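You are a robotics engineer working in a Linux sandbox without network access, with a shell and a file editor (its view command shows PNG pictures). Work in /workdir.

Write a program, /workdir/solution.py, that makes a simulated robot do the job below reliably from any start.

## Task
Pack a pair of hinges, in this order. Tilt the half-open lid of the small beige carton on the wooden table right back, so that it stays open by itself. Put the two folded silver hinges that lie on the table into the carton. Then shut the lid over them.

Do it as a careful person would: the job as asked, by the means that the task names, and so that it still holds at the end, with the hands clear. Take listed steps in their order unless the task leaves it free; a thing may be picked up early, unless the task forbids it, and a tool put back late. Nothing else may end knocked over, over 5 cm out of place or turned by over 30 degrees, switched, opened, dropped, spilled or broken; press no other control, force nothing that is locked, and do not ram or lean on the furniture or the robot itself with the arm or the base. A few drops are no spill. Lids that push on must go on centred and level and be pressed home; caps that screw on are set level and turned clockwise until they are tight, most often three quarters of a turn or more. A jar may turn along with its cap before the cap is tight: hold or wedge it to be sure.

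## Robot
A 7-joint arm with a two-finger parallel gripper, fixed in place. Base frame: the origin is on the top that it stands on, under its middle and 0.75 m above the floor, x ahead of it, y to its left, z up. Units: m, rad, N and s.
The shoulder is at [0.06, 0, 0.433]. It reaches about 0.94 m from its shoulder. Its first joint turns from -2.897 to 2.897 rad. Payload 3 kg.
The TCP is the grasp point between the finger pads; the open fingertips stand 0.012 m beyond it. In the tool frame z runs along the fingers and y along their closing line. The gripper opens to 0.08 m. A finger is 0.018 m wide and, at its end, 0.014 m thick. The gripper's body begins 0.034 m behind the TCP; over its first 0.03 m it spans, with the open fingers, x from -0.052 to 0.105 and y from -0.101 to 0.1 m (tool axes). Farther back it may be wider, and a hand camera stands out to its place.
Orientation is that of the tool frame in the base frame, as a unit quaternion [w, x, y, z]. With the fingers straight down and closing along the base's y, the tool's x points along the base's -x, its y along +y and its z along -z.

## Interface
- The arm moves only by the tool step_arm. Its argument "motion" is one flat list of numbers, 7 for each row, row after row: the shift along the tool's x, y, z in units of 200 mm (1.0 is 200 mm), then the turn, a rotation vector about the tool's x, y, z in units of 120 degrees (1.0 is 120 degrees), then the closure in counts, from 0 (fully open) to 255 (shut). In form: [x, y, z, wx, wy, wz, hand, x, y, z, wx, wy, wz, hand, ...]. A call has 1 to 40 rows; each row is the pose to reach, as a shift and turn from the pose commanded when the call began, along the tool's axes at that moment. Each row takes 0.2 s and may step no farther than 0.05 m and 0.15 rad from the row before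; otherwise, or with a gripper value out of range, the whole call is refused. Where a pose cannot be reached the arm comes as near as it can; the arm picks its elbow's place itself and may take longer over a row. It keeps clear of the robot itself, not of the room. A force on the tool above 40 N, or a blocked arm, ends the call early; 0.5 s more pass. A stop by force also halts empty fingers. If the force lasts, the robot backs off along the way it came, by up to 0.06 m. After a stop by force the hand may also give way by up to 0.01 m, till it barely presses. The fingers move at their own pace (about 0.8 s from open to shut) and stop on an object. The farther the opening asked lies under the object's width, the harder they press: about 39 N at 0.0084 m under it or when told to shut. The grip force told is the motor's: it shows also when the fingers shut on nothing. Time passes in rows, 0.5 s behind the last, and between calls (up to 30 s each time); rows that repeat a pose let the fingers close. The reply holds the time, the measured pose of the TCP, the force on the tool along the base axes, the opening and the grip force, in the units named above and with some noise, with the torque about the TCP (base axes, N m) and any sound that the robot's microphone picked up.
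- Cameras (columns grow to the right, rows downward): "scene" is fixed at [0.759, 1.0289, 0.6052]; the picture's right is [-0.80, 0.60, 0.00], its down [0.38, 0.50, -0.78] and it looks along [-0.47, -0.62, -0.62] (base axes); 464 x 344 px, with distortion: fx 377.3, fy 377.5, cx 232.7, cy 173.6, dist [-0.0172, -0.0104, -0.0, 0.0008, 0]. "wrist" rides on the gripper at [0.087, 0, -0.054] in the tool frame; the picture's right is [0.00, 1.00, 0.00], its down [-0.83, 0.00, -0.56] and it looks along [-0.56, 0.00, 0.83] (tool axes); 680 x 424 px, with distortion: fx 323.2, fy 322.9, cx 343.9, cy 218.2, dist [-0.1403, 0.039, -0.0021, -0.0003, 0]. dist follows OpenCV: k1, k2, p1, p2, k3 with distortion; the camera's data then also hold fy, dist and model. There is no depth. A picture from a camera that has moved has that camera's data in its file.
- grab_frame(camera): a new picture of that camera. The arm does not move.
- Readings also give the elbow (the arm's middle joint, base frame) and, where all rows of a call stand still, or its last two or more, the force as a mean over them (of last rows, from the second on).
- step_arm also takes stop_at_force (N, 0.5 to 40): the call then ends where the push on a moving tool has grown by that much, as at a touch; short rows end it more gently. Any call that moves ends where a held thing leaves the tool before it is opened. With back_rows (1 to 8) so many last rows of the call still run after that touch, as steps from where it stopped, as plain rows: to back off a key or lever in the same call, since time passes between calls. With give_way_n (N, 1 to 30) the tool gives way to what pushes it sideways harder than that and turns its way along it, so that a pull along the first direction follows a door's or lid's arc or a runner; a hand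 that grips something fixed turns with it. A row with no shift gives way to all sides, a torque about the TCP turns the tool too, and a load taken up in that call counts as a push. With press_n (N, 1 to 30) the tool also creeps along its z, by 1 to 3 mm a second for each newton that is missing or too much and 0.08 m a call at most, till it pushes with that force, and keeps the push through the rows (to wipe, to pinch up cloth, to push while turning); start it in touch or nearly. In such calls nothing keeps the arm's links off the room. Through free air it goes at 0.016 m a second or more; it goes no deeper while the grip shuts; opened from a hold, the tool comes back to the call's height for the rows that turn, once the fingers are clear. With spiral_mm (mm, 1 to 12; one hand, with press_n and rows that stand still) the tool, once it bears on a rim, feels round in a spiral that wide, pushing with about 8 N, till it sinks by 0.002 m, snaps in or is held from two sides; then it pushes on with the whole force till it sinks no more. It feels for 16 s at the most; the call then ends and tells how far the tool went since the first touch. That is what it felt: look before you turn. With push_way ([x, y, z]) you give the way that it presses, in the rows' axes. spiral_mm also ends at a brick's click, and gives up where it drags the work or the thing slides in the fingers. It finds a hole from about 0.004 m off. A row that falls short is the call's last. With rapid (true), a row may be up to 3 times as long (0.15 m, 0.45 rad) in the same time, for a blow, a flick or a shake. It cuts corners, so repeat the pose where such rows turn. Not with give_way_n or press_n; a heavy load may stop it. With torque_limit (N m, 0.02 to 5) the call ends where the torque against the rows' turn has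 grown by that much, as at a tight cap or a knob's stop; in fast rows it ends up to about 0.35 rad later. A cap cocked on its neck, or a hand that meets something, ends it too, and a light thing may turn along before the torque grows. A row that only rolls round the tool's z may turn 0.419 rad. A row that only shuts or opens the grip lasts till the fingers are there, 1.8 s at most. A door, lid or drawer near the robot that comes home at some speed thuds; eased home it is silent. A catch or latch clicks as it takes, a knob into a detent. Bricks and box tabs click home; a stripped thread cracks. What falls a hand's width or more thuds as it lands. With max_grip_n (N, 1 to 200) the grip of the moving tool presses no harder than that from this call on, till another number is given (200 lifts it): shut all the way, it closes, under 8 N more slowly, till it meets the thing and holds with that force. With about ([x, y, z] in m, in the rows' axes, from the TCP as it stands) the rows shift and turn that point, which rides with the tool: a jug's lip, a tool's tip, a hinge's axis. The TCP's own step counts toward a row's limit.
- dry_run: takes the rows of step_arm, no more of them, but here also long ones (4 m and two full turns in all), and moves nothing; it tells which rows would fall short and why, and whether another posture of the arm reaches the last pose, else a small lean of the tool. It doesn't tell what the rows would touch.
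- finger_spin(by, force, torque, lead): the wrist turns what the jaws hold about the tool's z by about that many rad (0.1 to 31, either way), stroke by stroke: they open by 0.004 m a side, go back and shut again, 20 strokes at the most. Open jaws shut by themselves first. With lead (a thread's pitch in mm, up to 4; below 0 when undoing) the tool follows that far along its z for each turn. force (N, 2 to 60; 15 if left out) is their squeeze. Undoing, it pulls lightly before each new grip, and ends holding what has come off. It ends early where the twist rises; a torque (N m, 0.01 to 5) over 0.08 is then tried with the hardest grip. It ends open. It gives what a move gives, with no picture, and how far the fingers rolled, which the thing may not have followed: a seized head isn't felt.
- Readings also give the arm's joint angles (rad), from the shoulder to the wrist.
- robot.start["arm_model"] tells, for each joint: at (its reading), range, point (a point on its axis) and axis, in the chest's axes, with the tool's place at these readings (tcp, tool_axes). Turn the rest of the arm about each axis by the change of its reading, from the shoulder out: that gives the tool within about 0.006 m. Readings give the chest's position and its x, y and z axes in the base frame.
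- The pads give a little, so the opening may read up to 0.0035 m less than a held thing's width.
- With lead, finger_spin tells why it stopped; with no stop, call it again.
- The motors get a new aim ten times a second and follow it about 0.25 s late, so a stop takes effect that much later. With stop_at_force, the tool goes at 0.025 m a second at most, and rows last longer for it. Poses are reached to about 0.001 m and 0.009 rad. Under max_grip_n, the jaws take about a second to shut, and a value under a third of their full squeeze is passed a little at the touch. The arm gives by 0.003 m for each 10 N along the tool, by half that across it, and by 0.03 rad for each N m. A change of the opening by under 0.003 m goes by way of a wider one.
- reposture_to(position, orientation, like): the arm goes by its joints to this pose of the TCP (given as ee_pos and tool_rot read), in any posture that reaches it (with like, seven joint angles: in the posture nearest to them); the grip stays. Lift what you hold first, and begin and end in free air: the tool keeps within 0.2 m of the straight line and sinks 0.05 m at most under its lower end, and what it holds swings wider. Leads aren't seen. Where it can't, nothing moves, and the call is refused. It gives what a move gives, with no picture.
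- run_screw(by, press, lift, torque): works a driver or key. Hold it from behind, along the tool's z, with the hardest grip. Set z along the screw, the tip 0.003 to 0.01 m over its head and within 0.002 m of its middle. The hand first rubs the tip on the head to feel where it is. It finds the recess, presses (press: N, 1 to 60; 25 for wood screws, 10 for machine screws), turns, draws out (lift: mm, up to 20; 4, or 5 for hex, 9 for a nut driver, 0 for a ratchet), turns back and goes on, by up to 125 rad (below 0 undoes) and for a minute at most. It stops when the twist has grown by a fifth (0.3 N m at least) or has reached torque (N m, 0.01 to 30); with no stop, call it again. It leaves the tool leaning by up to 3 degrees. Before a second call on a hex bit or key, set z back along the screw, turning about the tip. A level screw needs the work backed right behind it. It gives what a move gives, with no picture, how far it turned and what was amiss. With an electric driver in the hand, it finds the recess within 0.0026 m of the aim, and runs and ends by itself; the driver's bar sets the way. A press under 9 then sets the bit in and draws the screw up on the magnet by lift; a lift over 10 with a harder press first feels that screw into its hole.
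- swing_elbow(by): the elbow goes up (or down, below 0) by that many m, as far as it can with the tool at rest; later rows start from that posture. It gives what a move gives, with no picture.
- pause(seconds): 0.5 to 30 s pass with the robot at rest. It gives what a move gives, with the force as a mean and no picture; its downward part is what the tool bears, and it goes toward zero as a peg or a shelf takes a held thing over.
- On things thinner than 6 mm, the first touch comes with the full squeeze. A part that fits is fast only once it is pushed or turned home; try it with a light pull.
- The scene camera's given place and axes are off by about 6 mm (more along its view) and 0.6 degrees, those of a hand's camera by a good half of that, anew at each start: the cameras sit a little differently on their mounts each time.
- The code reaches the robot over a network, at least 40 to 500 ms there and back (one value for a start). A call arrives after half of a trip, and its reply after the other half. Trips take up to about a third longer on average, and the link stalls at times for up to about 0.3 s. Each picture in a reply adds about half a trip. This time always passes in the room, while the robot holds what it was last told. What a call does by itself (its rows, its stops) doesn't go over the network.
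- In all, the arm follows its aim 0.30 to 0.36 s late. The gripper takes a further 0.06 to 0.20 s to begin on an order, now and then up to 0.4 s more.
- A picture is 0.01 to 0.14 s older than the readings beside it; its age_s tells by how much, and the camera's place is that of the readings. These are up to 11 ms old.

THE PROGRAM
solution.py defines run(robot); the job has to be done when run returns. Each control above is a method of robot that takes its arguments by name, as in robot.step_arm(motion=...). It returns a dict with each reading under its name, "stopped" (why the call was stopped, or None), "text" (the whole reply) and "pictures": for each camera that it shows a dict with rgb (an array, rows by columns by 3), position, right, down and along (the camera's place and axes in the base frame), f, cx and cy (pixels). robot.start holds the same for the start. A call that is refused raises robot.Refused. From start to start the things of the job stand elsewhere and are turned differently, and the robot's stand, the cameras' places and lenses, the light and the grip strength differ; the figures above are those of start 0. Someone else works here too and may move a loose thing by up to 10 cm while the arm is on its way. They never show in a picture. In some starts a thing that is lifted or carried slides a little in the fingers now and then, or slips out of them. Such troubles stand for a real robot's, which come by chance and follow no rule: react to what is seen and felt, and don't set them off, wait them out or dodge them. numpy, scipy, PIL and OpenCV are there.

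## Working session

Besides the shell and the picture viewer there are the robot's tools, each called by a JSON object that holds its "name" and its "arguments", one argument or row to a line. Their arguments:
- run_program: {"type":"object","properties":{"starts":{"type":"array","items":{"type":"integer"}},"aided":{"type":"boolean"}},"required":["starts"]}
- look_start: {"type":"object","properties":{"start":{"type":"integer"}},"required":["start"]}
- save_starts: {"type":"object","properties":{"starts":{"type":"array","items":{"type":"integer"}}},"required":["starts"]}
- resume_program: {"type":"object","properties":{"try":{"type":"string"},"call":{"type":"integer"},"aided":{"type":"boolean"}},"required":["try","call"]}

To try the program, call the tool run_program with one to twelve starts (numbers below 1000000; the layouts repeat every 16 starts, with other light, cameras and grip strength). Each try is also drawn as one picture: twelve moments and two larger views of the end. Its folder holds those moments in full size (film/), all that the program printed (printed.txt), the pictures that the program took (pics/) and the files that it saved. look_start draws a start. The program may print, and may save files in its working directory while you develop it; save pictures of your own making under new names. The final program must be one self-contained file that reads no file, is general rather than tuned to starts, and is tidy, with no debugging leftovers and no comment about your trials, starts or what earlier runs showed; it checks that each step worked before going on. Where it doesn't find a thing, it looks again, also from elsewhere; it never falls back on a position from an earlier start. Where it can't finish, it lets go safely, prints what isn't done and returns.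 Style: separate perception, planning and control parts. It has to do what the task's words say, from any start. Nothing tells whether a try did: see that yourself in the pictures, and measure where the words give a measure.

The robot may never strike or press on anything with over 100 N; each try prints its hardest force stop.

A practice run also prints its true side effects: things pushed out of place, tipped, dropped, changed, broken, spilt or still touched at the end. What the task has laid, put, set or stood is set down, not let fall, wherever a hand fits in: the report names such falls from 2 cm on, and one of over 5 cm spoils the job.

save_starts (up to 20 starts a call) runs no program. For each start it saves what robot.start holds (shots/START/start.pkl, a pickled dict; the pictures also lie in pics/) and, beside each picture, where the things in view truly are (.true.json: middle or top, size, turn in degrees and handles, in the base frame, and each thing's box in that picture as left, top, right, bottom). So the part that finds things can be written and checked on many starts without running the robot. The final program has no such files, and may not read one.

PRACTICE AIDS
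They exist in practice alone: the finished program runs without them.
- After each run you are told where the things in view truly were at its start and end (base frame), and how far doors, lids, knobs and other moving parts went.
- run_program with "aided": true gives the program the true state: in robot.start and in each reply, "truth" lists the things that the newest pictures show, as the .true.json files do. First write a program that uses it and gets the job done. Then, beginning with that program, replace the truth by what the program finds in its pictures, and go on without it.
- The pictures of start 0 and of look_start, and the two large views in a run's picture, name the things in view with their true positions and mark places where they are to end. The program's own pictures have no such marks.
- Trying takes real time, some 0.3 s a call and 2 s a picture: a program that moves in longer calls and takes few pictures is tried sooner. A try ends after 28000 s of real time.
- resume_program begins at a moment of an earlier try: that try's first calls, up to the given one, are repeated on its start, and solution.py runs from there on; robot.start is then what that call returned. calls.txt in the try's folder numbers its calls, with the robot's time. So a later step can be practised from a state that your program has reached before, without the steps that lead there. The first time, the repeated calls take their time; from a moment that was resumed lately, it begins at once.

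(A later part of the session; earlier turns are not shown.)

```bash
cd /workdir; cat src/2_plan.py src/3_ctl.py
```

```text
# ======================================================================================
# Planning
# ======================================================================================

UPPER_ARM, FOREARM, FOREARM_KINK, WRIST_BACK, WRIST_SIDE = 0.3266, 0.3928, 0.2116, 0.207, 0.088
WRIST_SPAN, EASY_SPAN, WRIST_BEND = (0.225, 0.715), (0.26, 0.705), rad(30)
WRIST_TWIST = (rad(70), rad(380))
TRAVEL_HEIGHT, SURVEY_HEIGHT = 0.09, 0.46
PINCH_OPENING, PICK_OPENING, RELEASE_OPENING, SPREAD_OPENING = 0.019, 0.036, 0.027, 0.055
PINCH_RADIUS, PINCH_END = 0.023, rad(119)
CARRY_HEIGHT, CARRY_ROOM, WAITING_DISTANCE, TOW = 0.011, 0.006, 0.058, 0.025


def tool_axes(heading, lean=0.0):
    """Fingers down and the camera's side at this heading; a lean points the fingers that way."""
    ahead = level(heading)
    return np.column_stack([ahead, np.cross(-UP, ahead), -UP]) @ turn([0, lean, 0])


def tool_with(point, at, axes):
    """The pose with these axes that brings a point of the tool to a place."""
    return Pose(at - axes @ np.asarray(point), axes)


def azimuth(place):
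    return bearing(place - SHOULDER)


def swing_of(pose):
    """The rotation vector that takes fingers from straight down to this pose's lean."""
    axis = np.cross(-UP, pose.axes[:, 2])
    size = np.linalg.norm(axis)
    return axis if size < 1e-9 else axis / size * np.arctan2(size, -pose.axes[2, 2])


def twist_of(pose):
    """The hand's heading from the arm's own, counted round the way that the last joint can go."""
    heading = bearing(turn(-swing_of(pose)) @ pose.axes[:, 0])
    return (heading - azimuth(pose.place) - rad(45)) % (2 * np.pi) + rad(45)


def wrist_span(pose):
    """How far the wrist is from the shoulder."""
    x, y, z = pose.backed(WRIST_BACK).inner(SHOULDER)
    return float(np.hypot(np.hypot(x, y) - WRIST_SIDE, z))


def wrist_bend(pose):
    """By how much the fingers point farther outward than the forearm, with the elbow up."""
    along, wrist = pose.axes[:, 2], pose.backed(WRIST_BACK).place
    outward = level(azimuth(wrist))
    side = outward - (outward @ along) * along
    wrist = wrist - WRIST_SIDE * side / np.linalg.norm(side) - SHOULDER
    span = np.linalg.norm(wrist)
    dip = (np.arctan2(-wrist[2], wrist @ outward) + FOREARM_KINK
           + np.arccos(np.clip((FOREARM ** 2 + span ** 2 - UPPER_ARM ** 2) / (2 * FOREARM * span), -1, 1)))
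    forearm = np.cos(dip) * outward - np.sin(dip) * UP
    return float(np.sign(dip - np.arctan2(-along[2], along @ outward)) * np.arccos(np.clip(forearm @ along, -1, 1)))


def in_reach(pose):
    return (WRIST_SPAN[0] <= wrist_span(pose) <= WRIST_SPAN[1] and wrist_bend(pose) <= WRIST_BEND
            and WRIST_TWIST[0] <= twist_of(pose) <= WRIST_TWIST[1])


def within_reach(pose, spans=WRIST_SPAN):
    """The pose, drawn in or pushed out till the wrist's distance from the shoulder lies within the spans."""
    outward = level(azimuth(pose.place))
    for _ in range(150):
        span = wrist_span(pose)
        if span > spans[1]:
            pose = pose.shifted(-0.002 * outward)
        elif span < spans[0] or wrist_bend(pose) > WRIST_BEND:
            pose = pose.shifted(0.002 * outward)
        else:
            break
    return pose


def easy_joints(pose):
    """Joint angles near which the arm holds this pose with its elbow up."""
    return [azimuth(pose.place), 0.4, 0.0, 2.3, 0.0, 0.6, np.pi - twist_of(pose)]


def clearance(first, second):
    """The least distance between two groups of boxes; below zero they overlap."""
    least = 0.05
    for a in first:
        for b in second:
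            if b.distance(a.pose.place) - np.linalg.norm(a.half) < least:
                least = min(least, a.distance(b.outline()).min(), b.distance(a.outline()).min())
    return least


def hand_clearance(tool, opening, obstacles):
    """The hand's distance from the obstacles, and the palm's from the table."""
    palm = palm_boxes(tool)
    lowest = min(box.corners()[:, 2].min() for box in palm)
    return min(lowest - 0.01, clearance(palm + finger_boxes(tool, opening), obstacles))


def sweep(start, goal, pivot=(0, 0, 0), step=0.04):
    """Poses in which a point of the tool goes straight while the wrist turns the way that it can."""
    twists, swings = (twist_of(start), twist_of(goal)), (swing_of(start), swing_of(goal))
    first, last = start.outer(pivot), goal.outer(pivot)
    count = 2 + int(max(np.linalg.norm(last - first), 0.16 * abs(twists[1] - twists[0])) / step)
    for share in np.linspace(0, 1, count):
        twist = twists[0] + share * (twists[1] - twists[0])
        heading = azimuth(start.place + share * (goal.place - start.place)) + twist
        axes = turn(swings[0] + share * (swings[1] - swings[0])) @ tool_axes(heading)
        yield tool_with(pivot, first + share * (last - first), axes)


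def raised(pose, is_clear):
    """The lowest pose in reach above this one that passes a test."""
    poses = (within_reach(pose.shifted(lift * UP)) for lift in np.arange(0, 0.2, 0.003))
    return next(filter(is_clear, poses), pose.shifted(0.2 * UP))


def travel(start, goal, height=TRAVEL_HEIGHT):
    """Up, across and down, keeping off the stand. From a survey the way may lead over tall things."""
    height = max(height, start.place[2] if start.place[2] > SURVEY_HEIGHT - 0.05 else 0.0)
    ends = (pose.shifted(max(0.0, height - pose.place[2]) * UP) for pose in (start, goal))
    return [raised(within_reach(pose, EASY_SPAN), lambda pose: clearance(palm_boxes(pose), [STAND]) > 0.012)
            for pose in sweep(*ends)] + [goal]


def aimed_at(target, axes, distance):
    """The pose with these axes in which the hand's camera looks at the target from a distance."""
    sight = np.array([-np.sin(CAMERA_SLANT), 0, np.cos(CAMERA_SLANT)])
    return tool_with(CAMERA_PLACE + distance * sight, target, axes)


def view_pose(target, heading, distance, lean=0.0):
    """A pose that looks at the target. At the ends of the arm's reach the hand tips outward or inward,
    so that the target doesn't slip behind the fingers."""
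    outward, choices = azimuth(target), []
    twist = np.clip((heading - outward - rad(45)) % (2 * np.pi) + rad(45), rad(85), rad(365))
    for tip in rad([0, 5, -5, 10, -10, 15, -15, 20]):
        pose = aimed_at(target, turn(tip * level(outward - np.pi / 2)) @ tool_axes(outward + twist, lean), distance)
        reached = within_reach(pose.shifted(max(0.0, TRAVEL_HEIGHT - pose.place[2]) * UP), EASY_SPAN)
        choices.append((max(gap(pose.place, reached.place), 0.08 * distance), reached))
    return min(choices, key=lambda choice: choice[0])[1]


def survey_poses(target, twist):
    """Two poses above everything on the table that look at the target from different sides."""
    poses = [aimed_at(target, tool_axes(azimuth(target) + twist, lean), 0.56) for lean in rad([45, 15])]
    return [within_reach(pose.shifted((SURVEY_HEIGHT - pose.place[2]) * UP), EASY_SPAN) for pose in poses]


def handy_heading(place, axis):
    """Of the two headings along an axis, the one nearer to the middle of the wrist's range."""
    return min((axis, axis + np.pi), key=lambda h: abs(twist_of(Pose(place, tool_axes(h))) - rad(215)))


def lid_views(carton):
    """From before and behind one end: between them the outlines tell any angle of the lid."""
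    along, front = level(handy_heading(carton.place, carton.yaw)), carton.frame.axes[:, 1]
    target = carton.frame.outer([0, -0.005, 0.03])
    return [view_pose(target, bearing(along + side * front), 0.2) for side in (-1.5, 0.6)]


def hinge_views(hinge):
    """From along a hinge and from across it."""
    return [view_pose(hinge.place, handy_heading(hinge.place, hinge.yaw + aside), 0.28, rad(25))
            for aside in (0, np.pi / 2)]


def tip_toward(axes, way):
    """The corner, edge or face of the shut fingertips that lies farthest along a way."""
    tips = np.array([[x * FINGER_HALF_WIDTH, y * FINGER_THICKNESS, FINGER_TIP] for x in (-1, 1) for y in (-1, 1)])
    ahead = tips @ axes.T @ way
    return tips[ahead > ahead.max() - 0.0002].mean(0)


def first_in_reach(paths):
    for path in paths:
        if all(in_reach(pose) for pose in path):
            return path
    raise Trouble("it is out of the arm's reach")


def first_with_room(paths, opening, obstacles):
    """The first of the paths that the arm reaches and the hand fits into, or None."""
    return next((path for path in paths
                 if all(in_reach(pose) and hand_clearance(pose, opening, obstacles) > 0.002 for pose in path)), None)


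def stances(place, axis):
    """(heading, lean) along an axis: upright first, then leaning outward for a longer reach."""
    heading = handy_heading(place, axis)
    for lean in rad([0, 10, 20, 30]):
        for way in (heading, heading + np.pi):
            yield way, lean * np.sign(np.cos(way - azimuth(place)))


def pinch_arc(carton):
    """Fingers along the lid, with their pads on both its faces below the flap, swinging it about its
    fold for as far as the palm stays off the table."""
    def pinch(angle, heading, lean):
        lid = carton.lid_frame(angle)
        along, out = level(heading), -lid.axes[:, 1]
        return Pose(lid.outer([0, PINCH_RADIUS, 0]),
                    np.column_stack([along, np.cross(out, along), out]) @ turn([0, lean, 0]))

    angles = np.linspace(carton.lid, PINCH_END, 2 + int(abs(PINCH_END - carton.lid) / rad(3)))
    return first_in_reach([pinch(angle, *stance) for angle in angles] for stance in stances(carton.place, carton.yaw))


def past_flap(pinch, carton, distance):
    """A pose this far out along the lid from a pinch, with the lid and its flap midway between the fingers."""
    inward = pinch.axes[:, 1] * np.sign(pinch.axes[:, 1] @ carton.frame.axes[:, 1])
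    out = np.cross(inward, carton.frame.axes[:, 0])
    shift = (FLAP_DEPTH - CARD / 2) / 2 * inward + distance * out * np.sign(out[2])
    return within_reach(pinch.shifted(shift))


def flap_press_arc(carton):
    """The shut fingertips ride on the flap's edge and take the lid down to its stop."""
    edges = [carton.lid_frame(angle).outer([0, FLAP_RADIUS, -FLAP_DEPTH]) - 0.0005 * UP
             for angle in np.arange(carton.lid - rad(4), LID_STOP + rad(2), rad(3))]
    holds = (tool_axes(*stance) for stance in stances(carton.place, carton.yaw))
    return first_in_reach([tool_with(tip_toward(axes, -UP), edge, axes) for edge in edges] for axes in holds)


def closing_arcs(fold, angle, length, thickness, overlap):
    """Paths on which the shut fingers take a lid's or leaf's edge up from behind, then its outer face
    down; the best first. The fold's x is the axis and its y is where the edge ends up."""
    front, touches = fold.axes[:, 1], []
    for now in np.linspace(angle, 0, 2 + int(angle / rad(6))):
        swung = Pose(fold.place, fold.axes @ turn([now, 0, 0]))
        touch = (swung.outer([0, length, thickness]) - overlap * UP if now > np.pi / 2
                 else swung.outer([0, length - overlap, thickness]))
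        touches.append(np.maximum(touch, [-np.inf, -np.inf, 0.002]))
    touches.insert(0, touches[0] - 0.008 * front + (0.008 * UP if angle < rad(60) else 0))
    across, along = (handy_heading(fold.place, bearing(front)), 0.0), bearing(fold.axes[:, 0])
    for stance in [across, *stances(fold.place, along), *stances(fold.place, azimuth(fold.place))]:
        axes = tool_axes(*stance)
        yield [tool_with(tip_toward(axes, front - UP), touch, axes) for touch in touches]


def shutting_arc(carton):
    return first_in_reach(closing_arcs(carton.lid_frame(0.0), carton.lid, LID_LENGTH, CARD / 2, 0.007))


def folding_arc(hinge, obstacles):
    return first_with_room(closing_arcs(hinge.knuckle_frame(), hinge.gape, LEAF_LENGTH, KNUCKLE, 0.005), 0.0, obstacles)


def squeezing_path(hinge, obstacles):
    """Fingers down to the table on both sides of a spread hinge's middle, then up and aside."""
    holds = (tool_axes(*stance) for stance in stances(hinge.place, hinge.yaw))
    poses = (tool_with(tip_toward(axes, -UP), hinge.place + 0.0005 * UP, axes) for axes in holds)
    return first_with_room(([pose, pose.shifted(0.012 * UP), pose.shifted(0.012 * UP + aside * pose.axes[:, 1])]
                            for pose in poses for aside in (0.025, -0.025)), SPREAD_OPENING, obstacles)


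def probe_pose(carton, height):
    """The shut fingers fit into the carton lengthwise; they lean so that the palm clears the lid."""
    back = -carton.frame.axes[:, 1]
    heading = handy_heading(carton.place, bearing(back))
    holds = (tool_axes(way, rad(10) * (level(way) @ back)) for way in (heading, heading + np.pi))
    middle = carton.place + 0.002 * back + (height + FINGER_HALF_WIDTH * np.sin(rad(10))) * UP
    return first_in_reach([tool_with([0, 0, FINGER_TIP], middle, axes)] for axes in holds)[0]


def rim_sweeps(carton):
    """The shut fingertips pass just over each end wall and the front wall, from outside to inside."""
    pose, (along, front, _) = probe_pose(carton, CARTON_HEIGHT + 0.001), carton.frame.axes.T
    end, side = CARTON_HALF_LENGTH + FINGER_THICKNESS, CARTON_HALF_WIDTH + FINGER_HALF_WIDTH
    return [(pose.shifted((wall + 0.035) * way), pose.shifted((wall - 0.005) * way))
            for way, wall in ((front, side), (along, end), (-along, end))]


def pick_pose(hinge, heading, lean):
    """Grip a hinge across one end, with the rest of it pointing to the camera's side."""
    ahead = level(hinge.yaw) * np.sign(np.cos(heading - hinge.yaw))
    heel = hinge.place - (HINGE_HALF[0] - 0.001) * ahead
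    return tool_with([-FINGER_HALF_WIDTH, 0, FINGER_TIP], heel, tool_axes(bearing(ahead), lean))


def hover_over(pose, height):
    return within_reach(pose.shifted(height * UP))


def pick_choices(hinge, obstacles, room=0.003):
    """(heading, lean) of the grips that the hand fits into and reaches, the best first."""
    choices = []
    if clearance(hinge.boxes(), obstacles) < 0.001:
        return choices
    for heading, lean in product((hinge.yaw, hinge.yaw + np.pi), rad([10, 5, 15, 0, 20, 25])):
        pose = pick_pose(hinge, heading, lean)
        if in_reach(pose):
            free = min(hand_clearance(p, PICK_OPENING, obstacles) for p in (pose, hover_over(pose, 0.025)))
            if free > room:
                cost = abs(lean - rad(4)) - 40 * min(free, 0.012) + 20 * max(0, wrist_span(pose) - 0.70)
                choices.append((cost, heading, lean))
    return [choice[1:] for choice in sorted(choices)]


def drag_touches(hinge, obstacles):
    """Poses in which the shut fingertips press on a hinge, the most upright first."""
    touches = []
    for lean, along, heading in product(rad([0, 8, 12, 15, 18, 21, 25, 30]), (0, -0.014, 0.014, -0.026, 0.026),
                                        rad(np.arange(0, 360, 10))):
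        axes = tool_axes(heading, lean)
        pose = tool_with(tip_toward(axes, -UP), hinge.frame.outer([along, 0, KNUCKLE]), axes)
        if len(touches) < 80 and in_reach(pose):
            room = min(hand_clearance(p, 0.0, obstacles) for p in (pose, pose.backed(0.02)))
            touches += [(lean + 10 * abs(along) - 30 * min(room, 0.008), pose)] if room > 0.003 else []
    return [pose for _, pose in sorted(touches, key=lambda touch: touch[0])]


def drag_path(hinge, obstacles, is_bare, room):
    """The poses of the shortest slide over bare table to where the hinge has room and can be gripped, or None."""
    def slide(distance, way, twist, share):
        return Hinge(*(hinge.place + share * distance * level(way))[:2], hinge.yaw + share * twist)

    moves = sorted(product((0.025, 0.045, 0.07, 0.1, 0.13), rad(np.arange(0, 360, 20)), rad([0, -30, 30, -60, 60])),
                   key=lambda move: move[0] + 0.04 * abs(move[2]))
    touches = drag_touches(hinge, obstacles)
    least = min(0.004, clearance(Hinge(hinge.x, hinge.y, hinge.yaw).boxes(), obstacles)) - 0.001
    for move in moves:
        hinges = [slide(*move, share) for share in np.linspace(0, 1, 6)]
        if (clearance(hinges[-1].boxes(), obstacles) > room and is_bare(hinge_box(hinges[-1].frame).grown(0.008))
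                and all(clearance(h.boxes(), obstacles) > least for h in hinges[1:-1])
                and pick_choices(hinges[-1], obstacles, room=0.007)):
            for touch in touches:
                path = [h.frame.carrying(hinge.frame.holding(touch)) for h in hinges]
                if all(map(in_reach, path)) and all(hand_clearance(pose, 0.0, obstacles) > 0.002 for pose in path[1:]):
                    return path
    return None


def towing_path(carton, hinge):
    """The shut fingers, just inside the carton, draw it by one wall a little away from a hinge."""
    local, half = carton.frame.inner(hinge.place)[:2], np.array([CARTON_HALF_LENGTH, CARTON_HALF_WIDTH])
    axis = np.argmax(np.abs(local) - half)
    away = -carton.frame.axes[:, axis] * np.sign(local[axis])
    play = half[axis] - CARD - (FINGER_THICKNESS, FINGER_HALF_WIDTH)[axis]
    return [probe_pose(carton.shifted(distance * away), 0.018) for distance in (max(0.0, play - 0.008), play + TOW)]


def placing_pose(carton, held, heading, floor):
    """The fingers don't fit into the carton: they stay over its rim and slant the hinge's free end
    down to the floor, no more steeply than they must. Returns None where no slant will do."""
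    ahead = level(carton.yaw) * np.sign(np.cos(heading - carton.yaw))
    toe, obstacles = held.outer([HINGE_HALF[0], 0, KNUCKLE]), carton.boxes()
    for lift, slant in product((0.0, 0.004, 0.008, 0.012), rad(np.arange(16, 38))):
        at = carton.place + (HINGE_HALF[0] - 0.001) * ahead + (floor + lift) * UP
        pose = tool_with(toe, at, tool_axes(bearing(ahead), -slant) @ held.axes.T)
        if in_reach(pose) and hand_clearance(pose, RELEASE_OPENING, obstacles) > 0.0015:
            return pose
    return None


def carried_over(pose, held, obstacles):
    """The pose, raised just enough for the hand and its hinge to clear the table and the obstacles."""
    def is_clear(pose):
        hinge = hinge_box(pose.carrying(held))
        return (hinge.corners()[:, 2].min() > CARRY_HEIGHT and clearance([hinge], obstacles) > CARRY_ROOM
                and hand_clearance(pose, 2 * HINGE_HALF[1], obstacles) > CARRY_ROOM)

    return raised(pose, is_clear)


def lined_up(carton, held, placing, x, y):
    """Upright fingers, turned as for placing, with the hinge on the table at a place in the carton's frame."""
    return tool_with(held.place, carton.frame.outer([x, y, KNUCKLE]), tool_axes(bearing(placing.axes[:, 0])))


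def route(carton, place):
    """The way from a place round the carton to before its front, as (x, y) in the carton's frame."""
    x, y, _ = carton.frame.inner(place)
    side = np.copysign(0.11, x)
    if y > 0.04:
        corners = [(np.clip(x, -0.07, 0.07), 0.075)]
    else:
        corners = [(side, 0.075)] if abs(x) > 0.11 else [(side, y), (side, 0.075)]
    return [(x, y), *corners, (0, WAITING_DISTANCE)]


def packing_order(carton, hinges):
    """The shorter way first, so that one hinge isn't carried over the other."""
    return sorted(hinges, key=lambda hinge: sum(gap(*leg) for leg in pairwise(route(carton, hinge.place))))


def carry_path(start, carton, held, placing, obstacles):
    """Round the carton to its front, low over the table: a hinge that falls far springs open."""
    stops = [start] + [lined_up(carton, held, placing, *stop) for stop in route(carton, start.outer(held.place))[1:]]
    poses = [carried_over(pose, held, obstacles) for leg in pairwise(stops) for pose in sweep(*leg, held.place, 0.02)]
    heights = [max(pose.place[2] for pose in poses[max(0, k - 1):k + 2]) for k in range(len(poses))]
    return [hover_over(pose, height - pose.place[2]) for pose, height in zip(poses, heights)]


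def hop_path(start, carton, held, placing):
    """Up, with a halt that keeps the corner sharp, and across the front wall to the mouth."""
    over = carried_over(lined_up(carton, held, placing, 0, 0), held, carton.boxes())
    corner = start.shifted(max(0.0, over.place[2] - start.place[2]) * UP)
    return [corner, corner, over]


def best_placing(carton, held, floor, hand, bent_outward):
    """The placing pose that turns the wrist least from where the hand is, or None."""
    def cost(pose):
        return (abs(twist_of(pose) - twist_of(hand)) + 100 * max(0, wrist_span(pose) - 0.70)
                + 10 * (bent_outward and wrist_bend(pose) < 0))

    poses = [placing_pose(carton, held, carton.yaw + flip, floor) for flip in (0, np.pi)]
    return min((pose for pose in poses if pose is not None), key=cost, default=None)


# ======================================================================================
# Control
# ======================================================================================

SKIM, GIVE = 0.0005, 0.0003


class Interrupted(Exception):
    """A move that ended before its last pose."""


class FellShort(Interrupted):
    """A move whose poses the joints could not follow."""


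class Arm:
    """Moves the hand through poses given in the base frame."""

    def __init__(self, robot):
        self.robot = robot
        self.closure = 0.0
        self._note(robot.start)
        self.aim = self.pose

    def _note(self, reading):
        self.reading = reading
        w, x, y, z = reading["tool_rot"]
        self.pose = Pose(np.array(reading["ee_pos"], float), Rotation.from_quat([x, y, z, w]).as_matrix())

    @property
    def opening(self):
        return float(self.reading["gripper_width"])

    @property
    def squeeze(self):
        return float(self.reading["gripper_force"])

    def _rows(self, poses):
        return [float(value) for pose in poses for value in (
            *self.aim.inner(pose.place) / 0.2, *turn_between(self.aim.axes, pose.axes) / rad(120), self.closure)]

    def _steps(self, poses, step):
        steps, last = [], self.aim
        for pose in poses:
            shift, rotation = pose.place - last.place, turn_between(last.axes, pose.axes)
            count = 1 + int(max(np.linalg.norm(shift) / step, np.linalg.norm(rotation) / 0.14))
            steps += [Pose(last.place + shift * k / count, last.axes @ turn(rotation * k / count))
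                      for k in range(1, count + 1)]
            last = pose
        return steps

    def move(self, poses, step=0.04, rest=1, bearing_down=False, **options):
        """Go through the poses. In free air the next move starts from the measured pose, which takes
        out the servo's error; while bearing down on something it starts from the commanded one."""
        steps = self._steps(poses, step)
        steps += steps[-1:] * rest
        while steps:
            turned = np.array([np.linalg.norm(turn_between(self.aim.axes, p.axes)) for p in steps[:40]])
            count = int(np.argmax(turned > 2.8)) or len(turned)
            part, steps = steps[:count], steps[count:]
            self._note(self.robot.step_arm(motion=self._rows(part), **options))
            self.aim = part[-1]
            astray = (np.linalg.norm(self.pose.place - self.aim.place) > 0.008
                      or np.linalg.norm(turn_between(self.pose.axes, self.aim.axes)) > 0.04)
            if (reason := self.reading["stopped"]) or astray:
                self.aim = self.pose
                raise Interrupted(reason) if reason else FellShort("the arm fell short")
        if not bearing_down:
            self.aim = self.pose

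    def go(self, pose, height=TRAVEL_HEIGHT):
        self.move(travel(self.pose, pose, height))

    @property
    def wrist_flipped(self):
        """With its fifth joint wound this far, the wrist can hardly bend inward."""
        return abs(self.reading["joint angles"][4]) > 2.0

    def unwind(self):
        """The arm's rolling joints can wind up against each other: set them straight, high over the table."""
        angles = self.reading["joint angles"]
        if abs(angles[2]) < 1.2 and abs(angles[4]) < 2.5:
            return
        high = hover_over(self.pose, max(0.0, 0.18 - self.pose.place[2]))
        for _ in range(4):
            with suppress(FellShort):
                self.move([high] if self.pose.place[2] < 0.15 else [])
        x, y, z, w = Rotation.from_matrix(high.axes).as_quat().tolist()
        with suppress(self.robot.Refused):
            self._note(self.robot.reposture_to(position=high.place.tolist(), orientation=[w, x, y, z],
                                               like=easy_joints(high)))
            self.aim = self.pose

    def settle(self, pose, tolerance=0.0007):
        """Take out what is left between the hand and a pose in free air."""
        for _ in range(2):
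            if np.linalg.norm(self.pose.place - pose.place) > tolerance:
                self.move([pose], step=0.005)

    def touch_down(self, pose, force, guarded=0.006):
        """Come down to a pose, the last of the way slowly and only until the hand meets something.
        Returns the height that was left."""
        if self.pose.place[2] > pose.place[2] + guarded + 0.002:
            self.move([pose.shifted(guarded * UP)], step=0.012)
            self.settle(pose.shifted(guarded * UP))
        with suppress(Interrupted):
            self.move([pose], step=0.003, bearing_down=True, stop_at_force=force)
        return self.pose.place[2] - pose.place[2]

    def skim_table(self):
        """Bring the fingertips just clear of the table: on it they jam as they shut, and any higher
        they miss a thin thing's lower edge. Returns whether they are there."""
        for _ in range(12):
            height = min(box.corners()[:, 2].min() for box in finger_boxes(self.pose, self.opening))
            push = (self.reading.get("mean force") or self.reading["contact_force"])[2]
            if height < SKIM + 0.00035 and push < 0.6:
                return True
            self.aim = self.pose
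            self.move([self.pose.shifted(0.7 * (SKIM - height + GIVE * push) * UP)], rest=2)
        return False

    def press_along(self, poses, force, step=0.005):
        """Bear down with a steady force, and keep it through the poses."""
        down = [float(value) for value in -UP @ self.aim.axes]
        self.move(poses[:1] * 5 + poses, step, bearing_down=True, press_n=force, push_way=down)

    def set_fingers(self, opening):
        """The opening for the moves to come."""
        self.closure = float(np.clip(255 * (1 - opening / MAX_OPENING), 0, 255))

    def grip(self, opening, force=200, rest=3):
        """Move the fingers alone."""
        self.set_fingers(opening)
        self.move([self.aim], rest=rest, bearing_down=True, max_grip_n=force)

    def picture(self, camera):
        return self.robot.grab_frame(camera=camera)["pictures"][camera]
```

```bash
cd /workdir; cat src/4_job.py; cat dev/build.sh
```

```text
# ======================================================================================
# The job
# ======================================================================================

LID_OPEN, LID_NEARLY_OPEN, LID_SHUT = rad(148), rad(141), rad(4)
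LID_WIDTH, HELD_WIDTH = (0.0002, 0.003), (0.017, 0.025)
HINGE_SQUEEZE = 14
WORKPLACE_RADIUS = 0.45


class Job:
    """Each step looks, acts and is tried again until a new look shows that it is done."""

    def __init__(self, robot):
        self.arm = Arm(robot)
        self.mount = None
        self.carton = None
        self.hinges = []
        self.packed = 0
        self.stack = CARD
        self.fall = None
        self.picked_at = None
        self.misses = 0
        self.towed = False
        self.done = []

    def run(self):
        self.repeat(self.find_carton, 4, "the carton was not found")
        self.repeat(self.open_lid, 10, "the lid is not tilted right back")
        self.done.append("open the lid")
        self.repeat(self.pack_hinge, 24, "a hinge could not be put into the carton")
        self.done.append("put both hinges in")
        self.repeat(self.shut_lid, 5, "the lid is not shut")
        self.done.append("shut the lid")

    def repeat(self, step, tries, failure):
        for _ in range(tries):
            try:
                if step():
                    return
            except Interrupted as reason:
                print(f"Trying again: {reason}")
                self.let_go()
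        raise Trouble(failure)

    def let_go(self):
        """Put a held hinge back, free the fingers and rise."""
        arm, place, self.picked_at = self.arm, self.picked_at, None
        with suppress(Interrupted):
            if place is not None and self.holds_hinge():
                arm.go(hover_over(place, 0.04))
                arm.touch_down(place, 5, guarded=0.035)
            elif place is not None:
                self.note_fall(arm.pose.outer([0.03, 0, 0]), bearing(arm.pose.axes[:, 0]))
        with suppress(Interrupted):
            if arm.opening > 0.002:
                arm.grip(min(arm.opening + 0.012, MAX_OPENING))
            arm.move([hover_over(arm.pose, max(0.02, TRAVEL_HEIGHT - arm.pose.place[2]))], step=0.015, max_grip_n=200)

    # Looking

    def look(self, pose=None, height=TRAVEL_HEIGHT):
        if pose is not None:
            with suppress(FellShort):
                self.arm.unwind()
                self.arm.go(pose, height)
        view = View(self.arm.picture("wrist"))
        if self.mount is not None:
            view.correct(self.mount)
        return view.without(finger_shades(self.arm.pose, self.arm.opening))

    def search_places(self, near):
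        """Where to look: the given place, what the scene camera hints at, then all round its middle."""
        if near is not None:
            yield near
        scene = View(self.arm.picture("scene"))
        middle = scene.on_table(scene.middle[None])[0]
        hinges = [hinge.place for hinge in hinges_in(scene, least=0.78)]
        hinges = [place for place in hinges if gap(place, middle) < WORKPLACE_RADIUS][:2]
        cartons = [np.array([x, y, 0.0]) for x, y, _ in carton_spots(scene) if gap((x, y), middle) < WORKPLACE_RADIUS]
        focus = np.mean(hinges, 0) if hinges and near is None else middle
        places = [focus] + hinges + sorted(cartons, key=lambda place: gap(place, focus))[:2]
        places += [middle + 0.25 * level(azimuth(middle) + quarter * np.pi / 2) for quarter in range(4)]
        for count, place in enumerate(places):
            if 0.15 < gap(place, SHOULDER) < 0.95 and all(gap(place, other) > 0.08 for other in places[:count]):
                yield place

    def surveys(self, near=None):
        """Pairs of views that look down on one place after another."""
        for place in self.search_places(near):
            twist = rad(90 if twist_of(self.arm.pose) < np.pi else 270)
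            with suppress(Interrupted):
                yield [self.look(pose, SURVEY_HEIGHT) for pose in survey_poses(place, twist)]

    def loose_hinges(self, views, carton):
        hinges = [hinge for hinge in hinges_on_table(views, self.fall) if not carton.holds(hinge)]
        return packing_order(carton, hinges[:2 - self.packed])

    def find_carton(self):
        """Find the carton from above and measure it from three sides. The first time, these views
        also tell how the camera sits on the hand."""
        for high_views in self.surveys(self.carton and self.carton.place):
            if carton := carton_on_table(high_views):
                break
        else:
            return False
        if self.picked_at is None:
            self.hinges = self.loose_hinges(high_views, carton)
        twists = sorted(rad([90, 180, 270]), key=lambda twist: abs(twist - twist_of(self.arm.pose)))
        views = [self.look(view_pose(carton.place + 0.02 * UP, azimuth(carton.place) + twist, distance, lean))
                 for twist, distance, lean in zip(twists, (0.24, 0.2, 0.2), (0.0, 0.2, 0.1))]
        if self.mount is None:
            self.mount = mount_error(high_views + views, carton.place)
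            if self.mount is None:
                return False
            for view in views:
                view.correct(self.mount)
        self.carton, agreement = fit_carton(views, [carton] + carton_guesses(carton.x, carton.y, carton.yaw))
        return agreement > 0.75

    def update_carton(self, *views, lid_known=True):
        """Measure the carton anew, seeking it if it is gone. Returns whether it is where it was."""
        last, carton = self.carton, carton_in(views, self.carton, lid_known)
        if carton is None:
            self.repeat(self.find_carton, 3, "the carton was lost from sight")
        else:
            self.carton = carton
        if self.carton.lid > LID_OPEN:
            self.carton = replace(self.carton, lid=LID_STOP)
        return carton is not None and gap(carton.place, last.place) < 0.008 and np.cos(carton.yaw - last.yaw) > 0.99

    def measure_lid(self):
        """The lid's angle, from views that are aimed at the carton."""
        for _ in range(3):
            if self.update_carton(*map(self.look, lid_views(self.carton)), lid_known=False):
                break
        return self.carton.lid

    # The lid

    def open_lid(self):
        """Returns True when the lid is at its stop, or near it and no longer yields to a press."""
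        self.arm.set_fingers(PINCH_OPENING)
        before, angle = self.carton.lid, self.measure_lid()
        if angle > LID_OPEN or LID_NEARLY_OPEN < angle < before + rad(1):
            return True
        if angle < rad(48):
            raise Trouble("the lid is too low for the fingers to take it")
        if angle < rad(108):
            self.swing_lid()
        else:
            self.press_lid()
        return False

    def swing_lid(self):
        """The empty carton is lighter than its fold is stiff, so the pinched lid is also pressed down
        to keep the carton standing."""
        arm = self.arm
        if not self.update_carton(self.look(past_flap(pinch_arc(self.carton)[0], self.carton, 0.043)), lid_known=False):
            return
        arc = pinch_arc(self.carton)
        try:
            arm.move([past_flap(arc[0], self.carton, 0.027)], step=0.01)
            arm.settle(past_flap(arc[0], self.carton, 0.027))
            arm.move([past_flap(arc[0], self.carton, 0.003), arc[0]], step=0.005, stop_at_force=5)
            arm.settle(arc[0])
            arm.grip(0.0, force=15, rest=5)
            if LID_WIDTH[0] < arm.opening < LID_WIDTH[1] and arm.squeeze > 2:
                arm.press_along(arc, 4)
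        finally:
            self.leave_lid()

    def leave_lid(self):
        """Open as wide as the front wall allows, so that the flap can't catch behind a pad."""
        arm = self.arm
        upright = arm.pose.axes[:, 2] @ self.carton.frame.axes[:, 1] > -0.1
        arm.grip(0.044 if upright else PINCH_OPENING)
        arm.move([past_flap(arm.pose, self.carton, distance) for distance in (0.002, 0.045)], step=0.01)

    def press_lid(self):
        arc = flap_press_arc(self.carton)
        self.arm.set_fingers(0.0)
        self.arm.go(hover_over(arc[0], 0.012))
        self.arm.move(arc, step=0.004)

    def shut_lid(self):
        arm = self.arm
        arm.set_fingers(0.0)
        if self.measure_lid() < LID_SHUT:
            return True
        if self.update_carton(self.look(hover_over(shutting_arc(self.carton)[0], 0.06))):
            arc = shutting_arc(self.carton)
            arm.move([hover_over(arc[0], 0.02), arc[0]], step=0.012)
            arm.settle(arc[0])
            arm.move(arc[1:-1], step=0.005, bearing_down=True, stop_at_force=12)
            arm.touch_down(arc[-1].shifted(-0.002 * UP), 4)
        return False

    # The hinges

    def obstacles(self, hinges):
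        return [STAND, self.carton.overhang()] + [box for thing in (self.carton, *hinges) for box in thing.boxes()]

    def holds_hinge(self):
        return HELD_WIDTH[0] < self.arm.opening < HELD_WIDTH[1] and self.arm.closure > 250

    def note_fall(self, place, yaw):
        """A hinge came down where it shouldn't: it is sought next, about there."""
        self.fall = place
        self.hinges.insert(0, Hinge(place[0], place[1], yaw))

    def pack_hinge(self):
        """One step toward having the next hinge in the carton. Returns True when both are in."""
        if not self.hinges and self.packed >= 2:
            return True
        if not self.hinges and not self.find_hinges():
            return self.feel_both()
        hinge = self.sight_hinge()
        if hinge is None:
            return False
        obstacles = self.obstacles(self.hinges[1:])
        if hinge.spread and (path := squeezing_path(hinge, obstacles)):
            self.squeeze(path)
        elif not hinge.folded and not hinge.spread and (path := folding_arc(hinge, obstacles)):
            self.fold(path)
        elif hinge.folded and (choices := pick_choices(hinge, obstacles)):
            markings = self.pick(*choices[self.misses // 2 % len(choices)])
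            self.misses = 0 if markings else self.misses + 1
            if markings:
                self.lay_in(markings)
        else:
            self.drag(hinge)
        return False

    def find_hinges(self):
        for views in self.surveys(self.carton.place):
            self.carton = carton_in(views, self.carton, lid_known=True) or self.carton
            self.hinges = self.loose_hinges(views, self.carton)
            if self.hinges:
                return True
        return False

    def sight_hinge(self):
        """Bring the next hinge and the carton up to date from nearby. Returns None if it is gone."""
        last, others = self.hinges[0], self.hinges[1:]
        self.arm.set_fingers(PICK_OPENING)
        for view in map(self.look, hinge_views(last)):
            self.carton = carton_in([view], self.carton, lid_known=True) or self.carton
            seen = [hinge for hinge in hinges_in(self.uncluttered(view), self.fall)
                    if gap(hinge.place, last.place) < 0.16 and not self.carton.holds(hinge)
                    and all(gap(hinge.place, other.place) > 0.02 for other in others)]
            if seen:
                break
        hinge = min(seen, key=lambda hinge: gap(hinge.place, last.place), default=None)
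        fallen = self.fall is not None and gap(last.place, self.fall) < FALL_REACH
        if hinge and fallen:
            hinge = self.inspect(hinge)
        self.hinges = [hinge] + others if hinge else others
        if fallen and not hinge:
            self.feel_in_carton()
        return hinge

    def inspect(self, hinge):
        """A fall may have spread the leaves: measure the hinge from three sides, where nothing hides it."""
        heading = handy_heading(hinge.place, hinge.yaw)
        views = [self.look(view_pose(hinge.place, heading + aside, 0.18)) for aside in rad([-55, 55, 0])]
        views = [view for view in map(self.uncluttered, views) if view.shows(hinge.boxes(), 0.5)]
        hinge, agreement = fit_fallen_hinge(views, hinge) if views else (None, 0.0)
        return hinge if agreement > 0.6 else None

    def uncluttered(self, view):
        """The view without the carton and the hinge whose turn comes later."""
        return view.without([box.grown(0.001) for thing in (self.carton, *self.hinges[1:]) for box in thing.boxes()])

    def look_in_carton(self, heading=None):
        heading = handy_heading(self.carton.place, self.carton.yaw) if heading is None else heading
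        view = self.look(view_pose(self.carton.place + 0.01 * UP, heading, 0.18, rad(15)))
        self.update_carton(view)
        return view

    def feel_in_carton(self):
        """Feel whether a lost hinge fell into the carton, and push it in if it is propped on the rim."""
        if steel_on(self.look_in_carton(), self.carton)[0] < 2e-4:
            return
        height = self.fill_height()
        if height > self.stack + 2 * KNUCKLE + 0.004:
            for outside, inside in rim_sweeps(self.carton):
                self.arm.go(hover_over(outside, 0.03))
                with suppress(Interrupted):
                    self.arm.move([outside, inside], step=0.005, stop_at_force=3)
            self.look_in_carton()
            height = self.fill_height()
        if height > CARTON_HEIGHT:
            raise Trouble("a hinge is stuck on the carton's rim")
        if height > self.stack + 0.0025 or not self.packed:
            self.packed, self.stack = self.packed + 1, height

    def feel_both(self):
        """No hinge is left on the table, but one may have dropped into the carton unseen."""
        self.stack = CARD
        self.look_in_carton()
        if self.fill_height() < CARD + 3 * KNUCKLE:
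            raise Trouble("a hinge was not found")
        return True

    def fill_height(self):
        """How high the carton is filled; the touch also presses spread leaves down."""
        pose = probe_pose(self.carton, self.stack + 0.001)
        self.arm.set_fingers(0.0)
        self.arm.go(hover_over(pose, 0.05))
        left = self.arm.touch_down(pose, 8, guarded=0.042 - self.stack)
        self.arm.move([hover_over(pose, 0.05)], step=0.01)
        return self.stack + 0.001 + left

    def squeeze(self, path):
        """Push a spread hinge's leaves together and tip it onto one of them."""
        self.arm.set_fingers(SPREAD_OPENING)
        self.arm.go(hover_over(path[0], 0.04))
        self.arm.touch_down(path[0], 5, guarded=0.03)
        self.arm.grip(0.0, force=8, rest=8)
        self.arm.grip(0.045)
        self.arm.move(path[1:], step=0.005)

    def fold(self, arc):
        self.arm.set_fingers(0.0)
        self.arm.go(hover_over(arc[0], 0.035))
        self.arm.touch_down(arc[0], 5, guarded=0.02)
        self.arm.move(arc[1:-1], step=0.004, bearing_down=True)
        self.arm.touch_down(arc[-1], 4)

    def drag(self, hinge):
        """Slide a hinge that the fingers can't take to where they can."""
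        view = self.look(view_pose(hinge.place, azimuth(hinge.place) + rad(270), 0.33, rad(30)))
        room = 0.005 if hinge.folded else 0.04
        path = drag_path(hinge, self.obstacles(self.hinges[1:]), bare_table(view, hinge), room)
        if path is None:
            return self.make_room(hinge)
        self.arm.set_fingers(0.0)
        self.arm.go(within_reach(path[0].backed(0.04)))
        self.arm.move([path[0].backed(0.008)], step=0.01)
        if abs(self.arm.touch_down(path[0].shifted(-0.001 * UP), 3, guarded=0.01)) < 0.004:
            self.arm.press_along(path, 4, step=0.0025)
            end = path[-1].carrying(path[0].holding(hinge.frame))
            self.hinges[0] = Hinge(*end.place[:2], bearing(end.axes[:, 0]))
        self.arm.move([within_reach(self.arm.pose.backed(0.03))], step=0.01)

    def make_room(self, hinge):
        """The last resort, taken once: shift the carton where it is in the hand's way."""
        if self.towed or gap(hinge.place, self.carton.place) > 0.16:
            raise Trouble("a hinge lies where the fingers can't get at it")
        self.look_in_carton()
        start, end = towing_path(self.carton, hinge)
        self.arm.set_fingers(0.0)
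        self.arm.go(hover_over(start, 0.03))
        if self.arm.touch_down(start, 4, guarded=0.02) < 0.003:
            self.towed, self.carton = True, self.carton.shifted(0.7 * (end.place - start.place))
            self.arm.move([end], step=0.004, stop_at_force=6)
        self.arm.move([hover_over(self.arm.pose, 0.04)], step=0.01)

    def pick(self, heading, lean):
        """Grip the next hinge. Returns its markings, or None if it isn't in the fingers."""
        arm, last = self.arm, self.hinges[0]
        arm.set_fingers(PICK_OPENING)
        view = self.look(hover_over(pick_pose(last, heading, lean), 0.05))
        hinge, agreement = fit_hinge([self.uncluttered(view)], last)
        if agreement < 0.8 or gap(hinge.place, last.place) > 0.008:
            return None
        pose = pick_pose(hinge, heading, lean)
        arm.move([hover_over(pose, 0.025)], step=0.015)
        if arm.touch_down(hover_over(pose, 0.002), 6, guarded=0.007) > 0.002 or not arm.skim_table():
            return None
        arm.grip(0.0, force=HINGE_SQUEEZE, rest=5)
        view = self.look()
        hinge, agreement = fit_hinge([self.uncluttered(view)], hinge)
        if agreement < 0.8 or not self.holds_hinge():
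            self.let_go()
            return None
        self.hinges.pop(0)
        self.picked_at = pose
        along = hinge.yaw if np.cos(hinge.yaw - heading) > 0 else hinge.yaw + np.pi
        return Markings(view, arm.pose, arm.pose.holding(Pose(hinge.frame.place, tool_axes(along))))

    def check_carry(self, markings):
        """Measure the carried hinge and the carton. Returns the hinge's pose in the tool's frame."""
        view = self.look()
        if not self.holds_hinge():
            raise Interrupted("the hinge left the fingers")
        held = markings.follow(view, self.arm.pose)
        self.update_carton(view.without([hinge_box(self.arm.pose.carrying(held)).grown(0.002)]))
        return held

    def lay_in(self, markings):
        arm, held = self.arm, markings.held
        floor = min(self.stack, 0.012) + 0.001
        pose = best_placing(self.carton, held, floor, arm.pose, arm.wrist_flipped)
        for _ in range(5):
            if pose is None:
                break
            arm.move(carry_path(arm.pose, self.carton, held, pose, self.obstacles(self.hinges)))
            held = self.check_carry(markings)
            pose = best_placing(self.carton, held, floor, arm.pose, arm.wrist_flipped)
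            if pose is None:
                break
            if gap(arm.pose.place, lined_up(self.carton, held, pose, 0, WAITING_DISTANCE).place) > 0.015:
                continue
            arm.move(hop_path(arm.pose, self.carton, held, pose), step=0.02)
            if arm.touch_down(pose, 4, guarded=0.06) < 0.007:
                toe = arm.pose.carrying(self.check_carry(markings)).outer([HINGE_HALF[0], 0, 0])
                if np.all(np.abs(self.carton.frame.inner(toe)) < [0.047, 0.0055, 0.022]):
                    return self.release(pose)
            arm.move([hover_over(arm.pose, 0.04)], step=0.012)
        raise Interrupted("the hinge could not be brought into the carton")

    def release(self, pose):
        """Let the hinge's heel down and see that all of it lies inside."""
        self.arm.grip(RELEASE_OPENING)
        self.picked_at, self.packed = None, self.packed + 1
        self.arm.move([hover_over(pose, 0.04)], step=0.015)
        view = self.look_in_carton(bearing(pose.axes[:, 0]))
        others = [box.grown(0.004) for hinge in self.hinges for box in hinge.boxes()]
        inside, outside = steel_on(view.without(others), self.carton)
        beside = [hinge for hinge in hinges_in(view, self.carton.place)
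                  if 0 < self.carton.body_box().distance(hinge.frame.place) < 0.08
                  and all(gap(hinge.place, other.place) > 0.02 for other in self.hinges)]
        if inside > 4e-4 and outside < 6e-5 and not beside:
            self.stack += 2 * KNUCKLE
        else:
            self.packed -= 1
            self.note_fall((beside[0] if beside else self.carton).place, self.carton.yaw)


def run(robot):
    job = Job(robot)
    try:
        job.run()
    except (Trouble, robot.Refused) as reason:
        print(f"Stopped: {reason}.")
    with suppress(Interrupted, robot.Refused):
        job.let_go()
        job.arm.move([hover_over(job.arm.pose, 0.08)])
    left = [step for step in ("open the lid", "put both hinges in", "shut the lid") if step not in job.done]
    print("Not done: " + ", ".join(left) + "." if left else "Both hinges are in the carton and its lid is shut.")
#!/bin/sh
cd /workdir; cat src/0_head.py src/1_perception.py src/2_plan.py src/3_ctl.py src/4_job.py $@ > solution.py; python -m pyflakes solution.py 2>/dev/null; python -c "import ast;ast.parse(open('solution.py').read())"
```

```bash
cd /workdir; dev/build.sh; awk 'length>120' solution.py | wc -l; wc -l solution.py; tail -5 solution.py; cat dev/verify_clean.py; cat dev/drop.py; cat runs/048_start100005/notes.txt | tail -60
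```

```text
0
1622 solution.py
    with suppress(Interrupted, robot.Refused):
        job.let_go()
        job.arm.move([hover_over(job.arm.pose, 0.08)])
    left = [step for step in ("open the lid", "put both hinges in", "shut the lid") if step not in job.done]
    print("Not done: " + ", ".join(left) + "." if left else "Both hinges are in the carton and its lid is shut.")
# for clean runs: crop the carton in the last pictures (before shutting, after shutting)
exec(open('/workdir/dev/lib.py').read())
import json
from PIL import Image
def pic(p):
    j=json.load(open(p[:-4]+'.json')); j['rgb']=np.array(Image.open(p).convert('RGB')); return j
ims=[]
for r in sorted(glob.glob(f'/workdir/runs/{sys.argv[1]}_*'),key=lambda r:int(r.split('start')[-1])):
    ps=sorted(glob.glob(r+'/pics/*_wrist.png'))
    row=[]
    for p in (ps[-6],ps[-4],ps[-1]):
        j=pic(p); im=j['rgb']; cx,cy=int(j['cx']),int(j['cy'])
        im=im[max(0,cy-105):cy+105,cx-105:cx+105].copy()
        cv2.putText(im,f"{r.split('start')[-1]} {p.split('/')[-1][:3]}",(2,12),0,0.45,(0,255,0)); row.append(im)
    ims.append(np.hstack(row))
sheet(ims,2,1)


import random as _random
_DROP=dict(n=0,phase=None)
def _rng():
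    if 'rng' not in _DROP: _DROP['rng']=_random.Random(int(_S[0].start['pictures']['wrist']['rgb'].sum())); _DROP['which']=_DROP['rng'].choice([1,2,2]); _DROP['at']=_DROP['rng'].choice(_PHASES)
    return _DROP['rng']
_PHASES=[1]
_lay=Job.lay_in
def _lay_in(self,markings):
    _rng(); _DROP['n']+=1; _DROP['phase']=0 if _DROP['n']==_DROP['which'] else None
    try: return _lay(self,markings)
    finally: _DROP['phase']=None
Job.lay_in=_lay_in
_move=Arm.move
def _move2(self,poses,step=0.04,**kw):
    ph=_DROP['phase']
    if ph is not None: _DROP['phase']+=1
    if ph!=_DROP.get('at',-1): return _move(self,poses,step,**kw)
    _DROP['phase']=None
    steps=self._steps(poses,min(step,0.008) if ph==1 else step); f=_rng().uniform(0.3,1.0) if ph!=1 else _rng().uniform(0.68,0.92)
    k=max(2,min(len(steps),int(round(f*len(steps))))); _note('    DROP phase %d at %d of %d (call %d)'%(ph,k,len(steps),_S[0].n))
    _move(self,steps[:k],step,rest=0)
    self.set_fingers(0.026); _move(self,[self.aim],rest=2); _move(self,[self.aim.shifted(0.004*UP)],rest=0); self.grip(0.0,14)
    raise Interrupted('test drop')
Arm.move=_move2
    touch_down 0.0053
sight_hinge  (call 42, t=264)
    carton_in C(0.4240,0.3541,45.1,lid 150.0)
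    inspect H(0.4411,0.4732,45.2)
drag  (call 50, t=282)
      ! call 55 stopped in row 4: the force on the tool changed by as much as was aske [-0.5, -0.3, 1.2]
    touch_down 0.0054
sight_hinge  (call 56, t=302)
    carton_in C(0.4241,0.3544,44.9,lid 150.0)
    inspect H(0.4414,0.4730,44.4)
drag  (call 64, t=320)
      ! call 69 stopped in row 3: the force on the tool changed by as much as was aske [-0.4, -0.3, 1.1]
    touch_down 0.0053
sight_hinge  (call 70, t=338)
    carton_in C(0.4242,0.3541,45.0,lid 150.0)
    inspect H(0.4413,0.4730,45.0 gape 61 roof 0)
fold  (call 78, t=356)
    touch_down 0.000985
    touch_down 0.0044
sight_hinge  (call 83, t=372)
    carton_in C(0.4238,0.3540,45.1,lid 150.0)
    inspect H(0.4455,0.4776,43.8 gape 44 roof 0)
fold  (call 91, t=389)
    touch_down 0.000588
      ! call 97 stopped in row 2: the force on the tool changed by as much as was aske [0.0, 0.0, 0.9]
    touch_down 0.0043
sight_hinge  (call 97, t=406)
    carton_in C(0.4238,0.3541,45.1,lid 150.0)
    inspect H(0.4451,0.4785,43.7 gape 46 roof 0)
fold  (call 105, t=424)
    touch_down 0.000211
    touch_down 0.0042
sight_hinge  (call 112, t=442)
    carton_in C(0.4237,0.3539,44.9,lid 150.0)
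    carton_in C(0.4245,0.3538,44.6,lid 150.0)
feel_in_carton  (call 116, t=452)
    carton_in C(0.4238,0.3541,45.0,lid 150.0)
    steel_on [0 0]
sight_hinge  (call 118, t=456)
    carton_in C(0.4250,0.3545,44.9,lid 150.0)
    carton_in C(0.4249,0.3549,45.4,lid 150.0)
feel_in_carton  (call 122, t=466)
    carton_in C(0.4237,0.3543,44.9,lid 150.0)
    steel_on [0 0]
find_hinges  (call 124, t=469)
    carton_in C(0.4244,0.3533,45.6,lid 150.0)
    hinges_on_table []
    carton_in C(0.4259,0.3529,43.4,lid 150.0)
    hinges_on_table []
    carton_in C(0.4242,0.3541,45.0,lid 150.0)
    hinges_on_table []
    carton_in C(0.4250,0.3534,45.3,lid 150.0)
    hinges_on_table []
    carton_in C(0.4245,0.3550,46.2,lid 150.0)
    hinges_on_table []
    carton_in None
    hinges_on_table []
    carton_in C(0.4238,0.3543,45.0,lid 150.0)
    touch_down 0.000419
let_go  (call 155, t=545)
```

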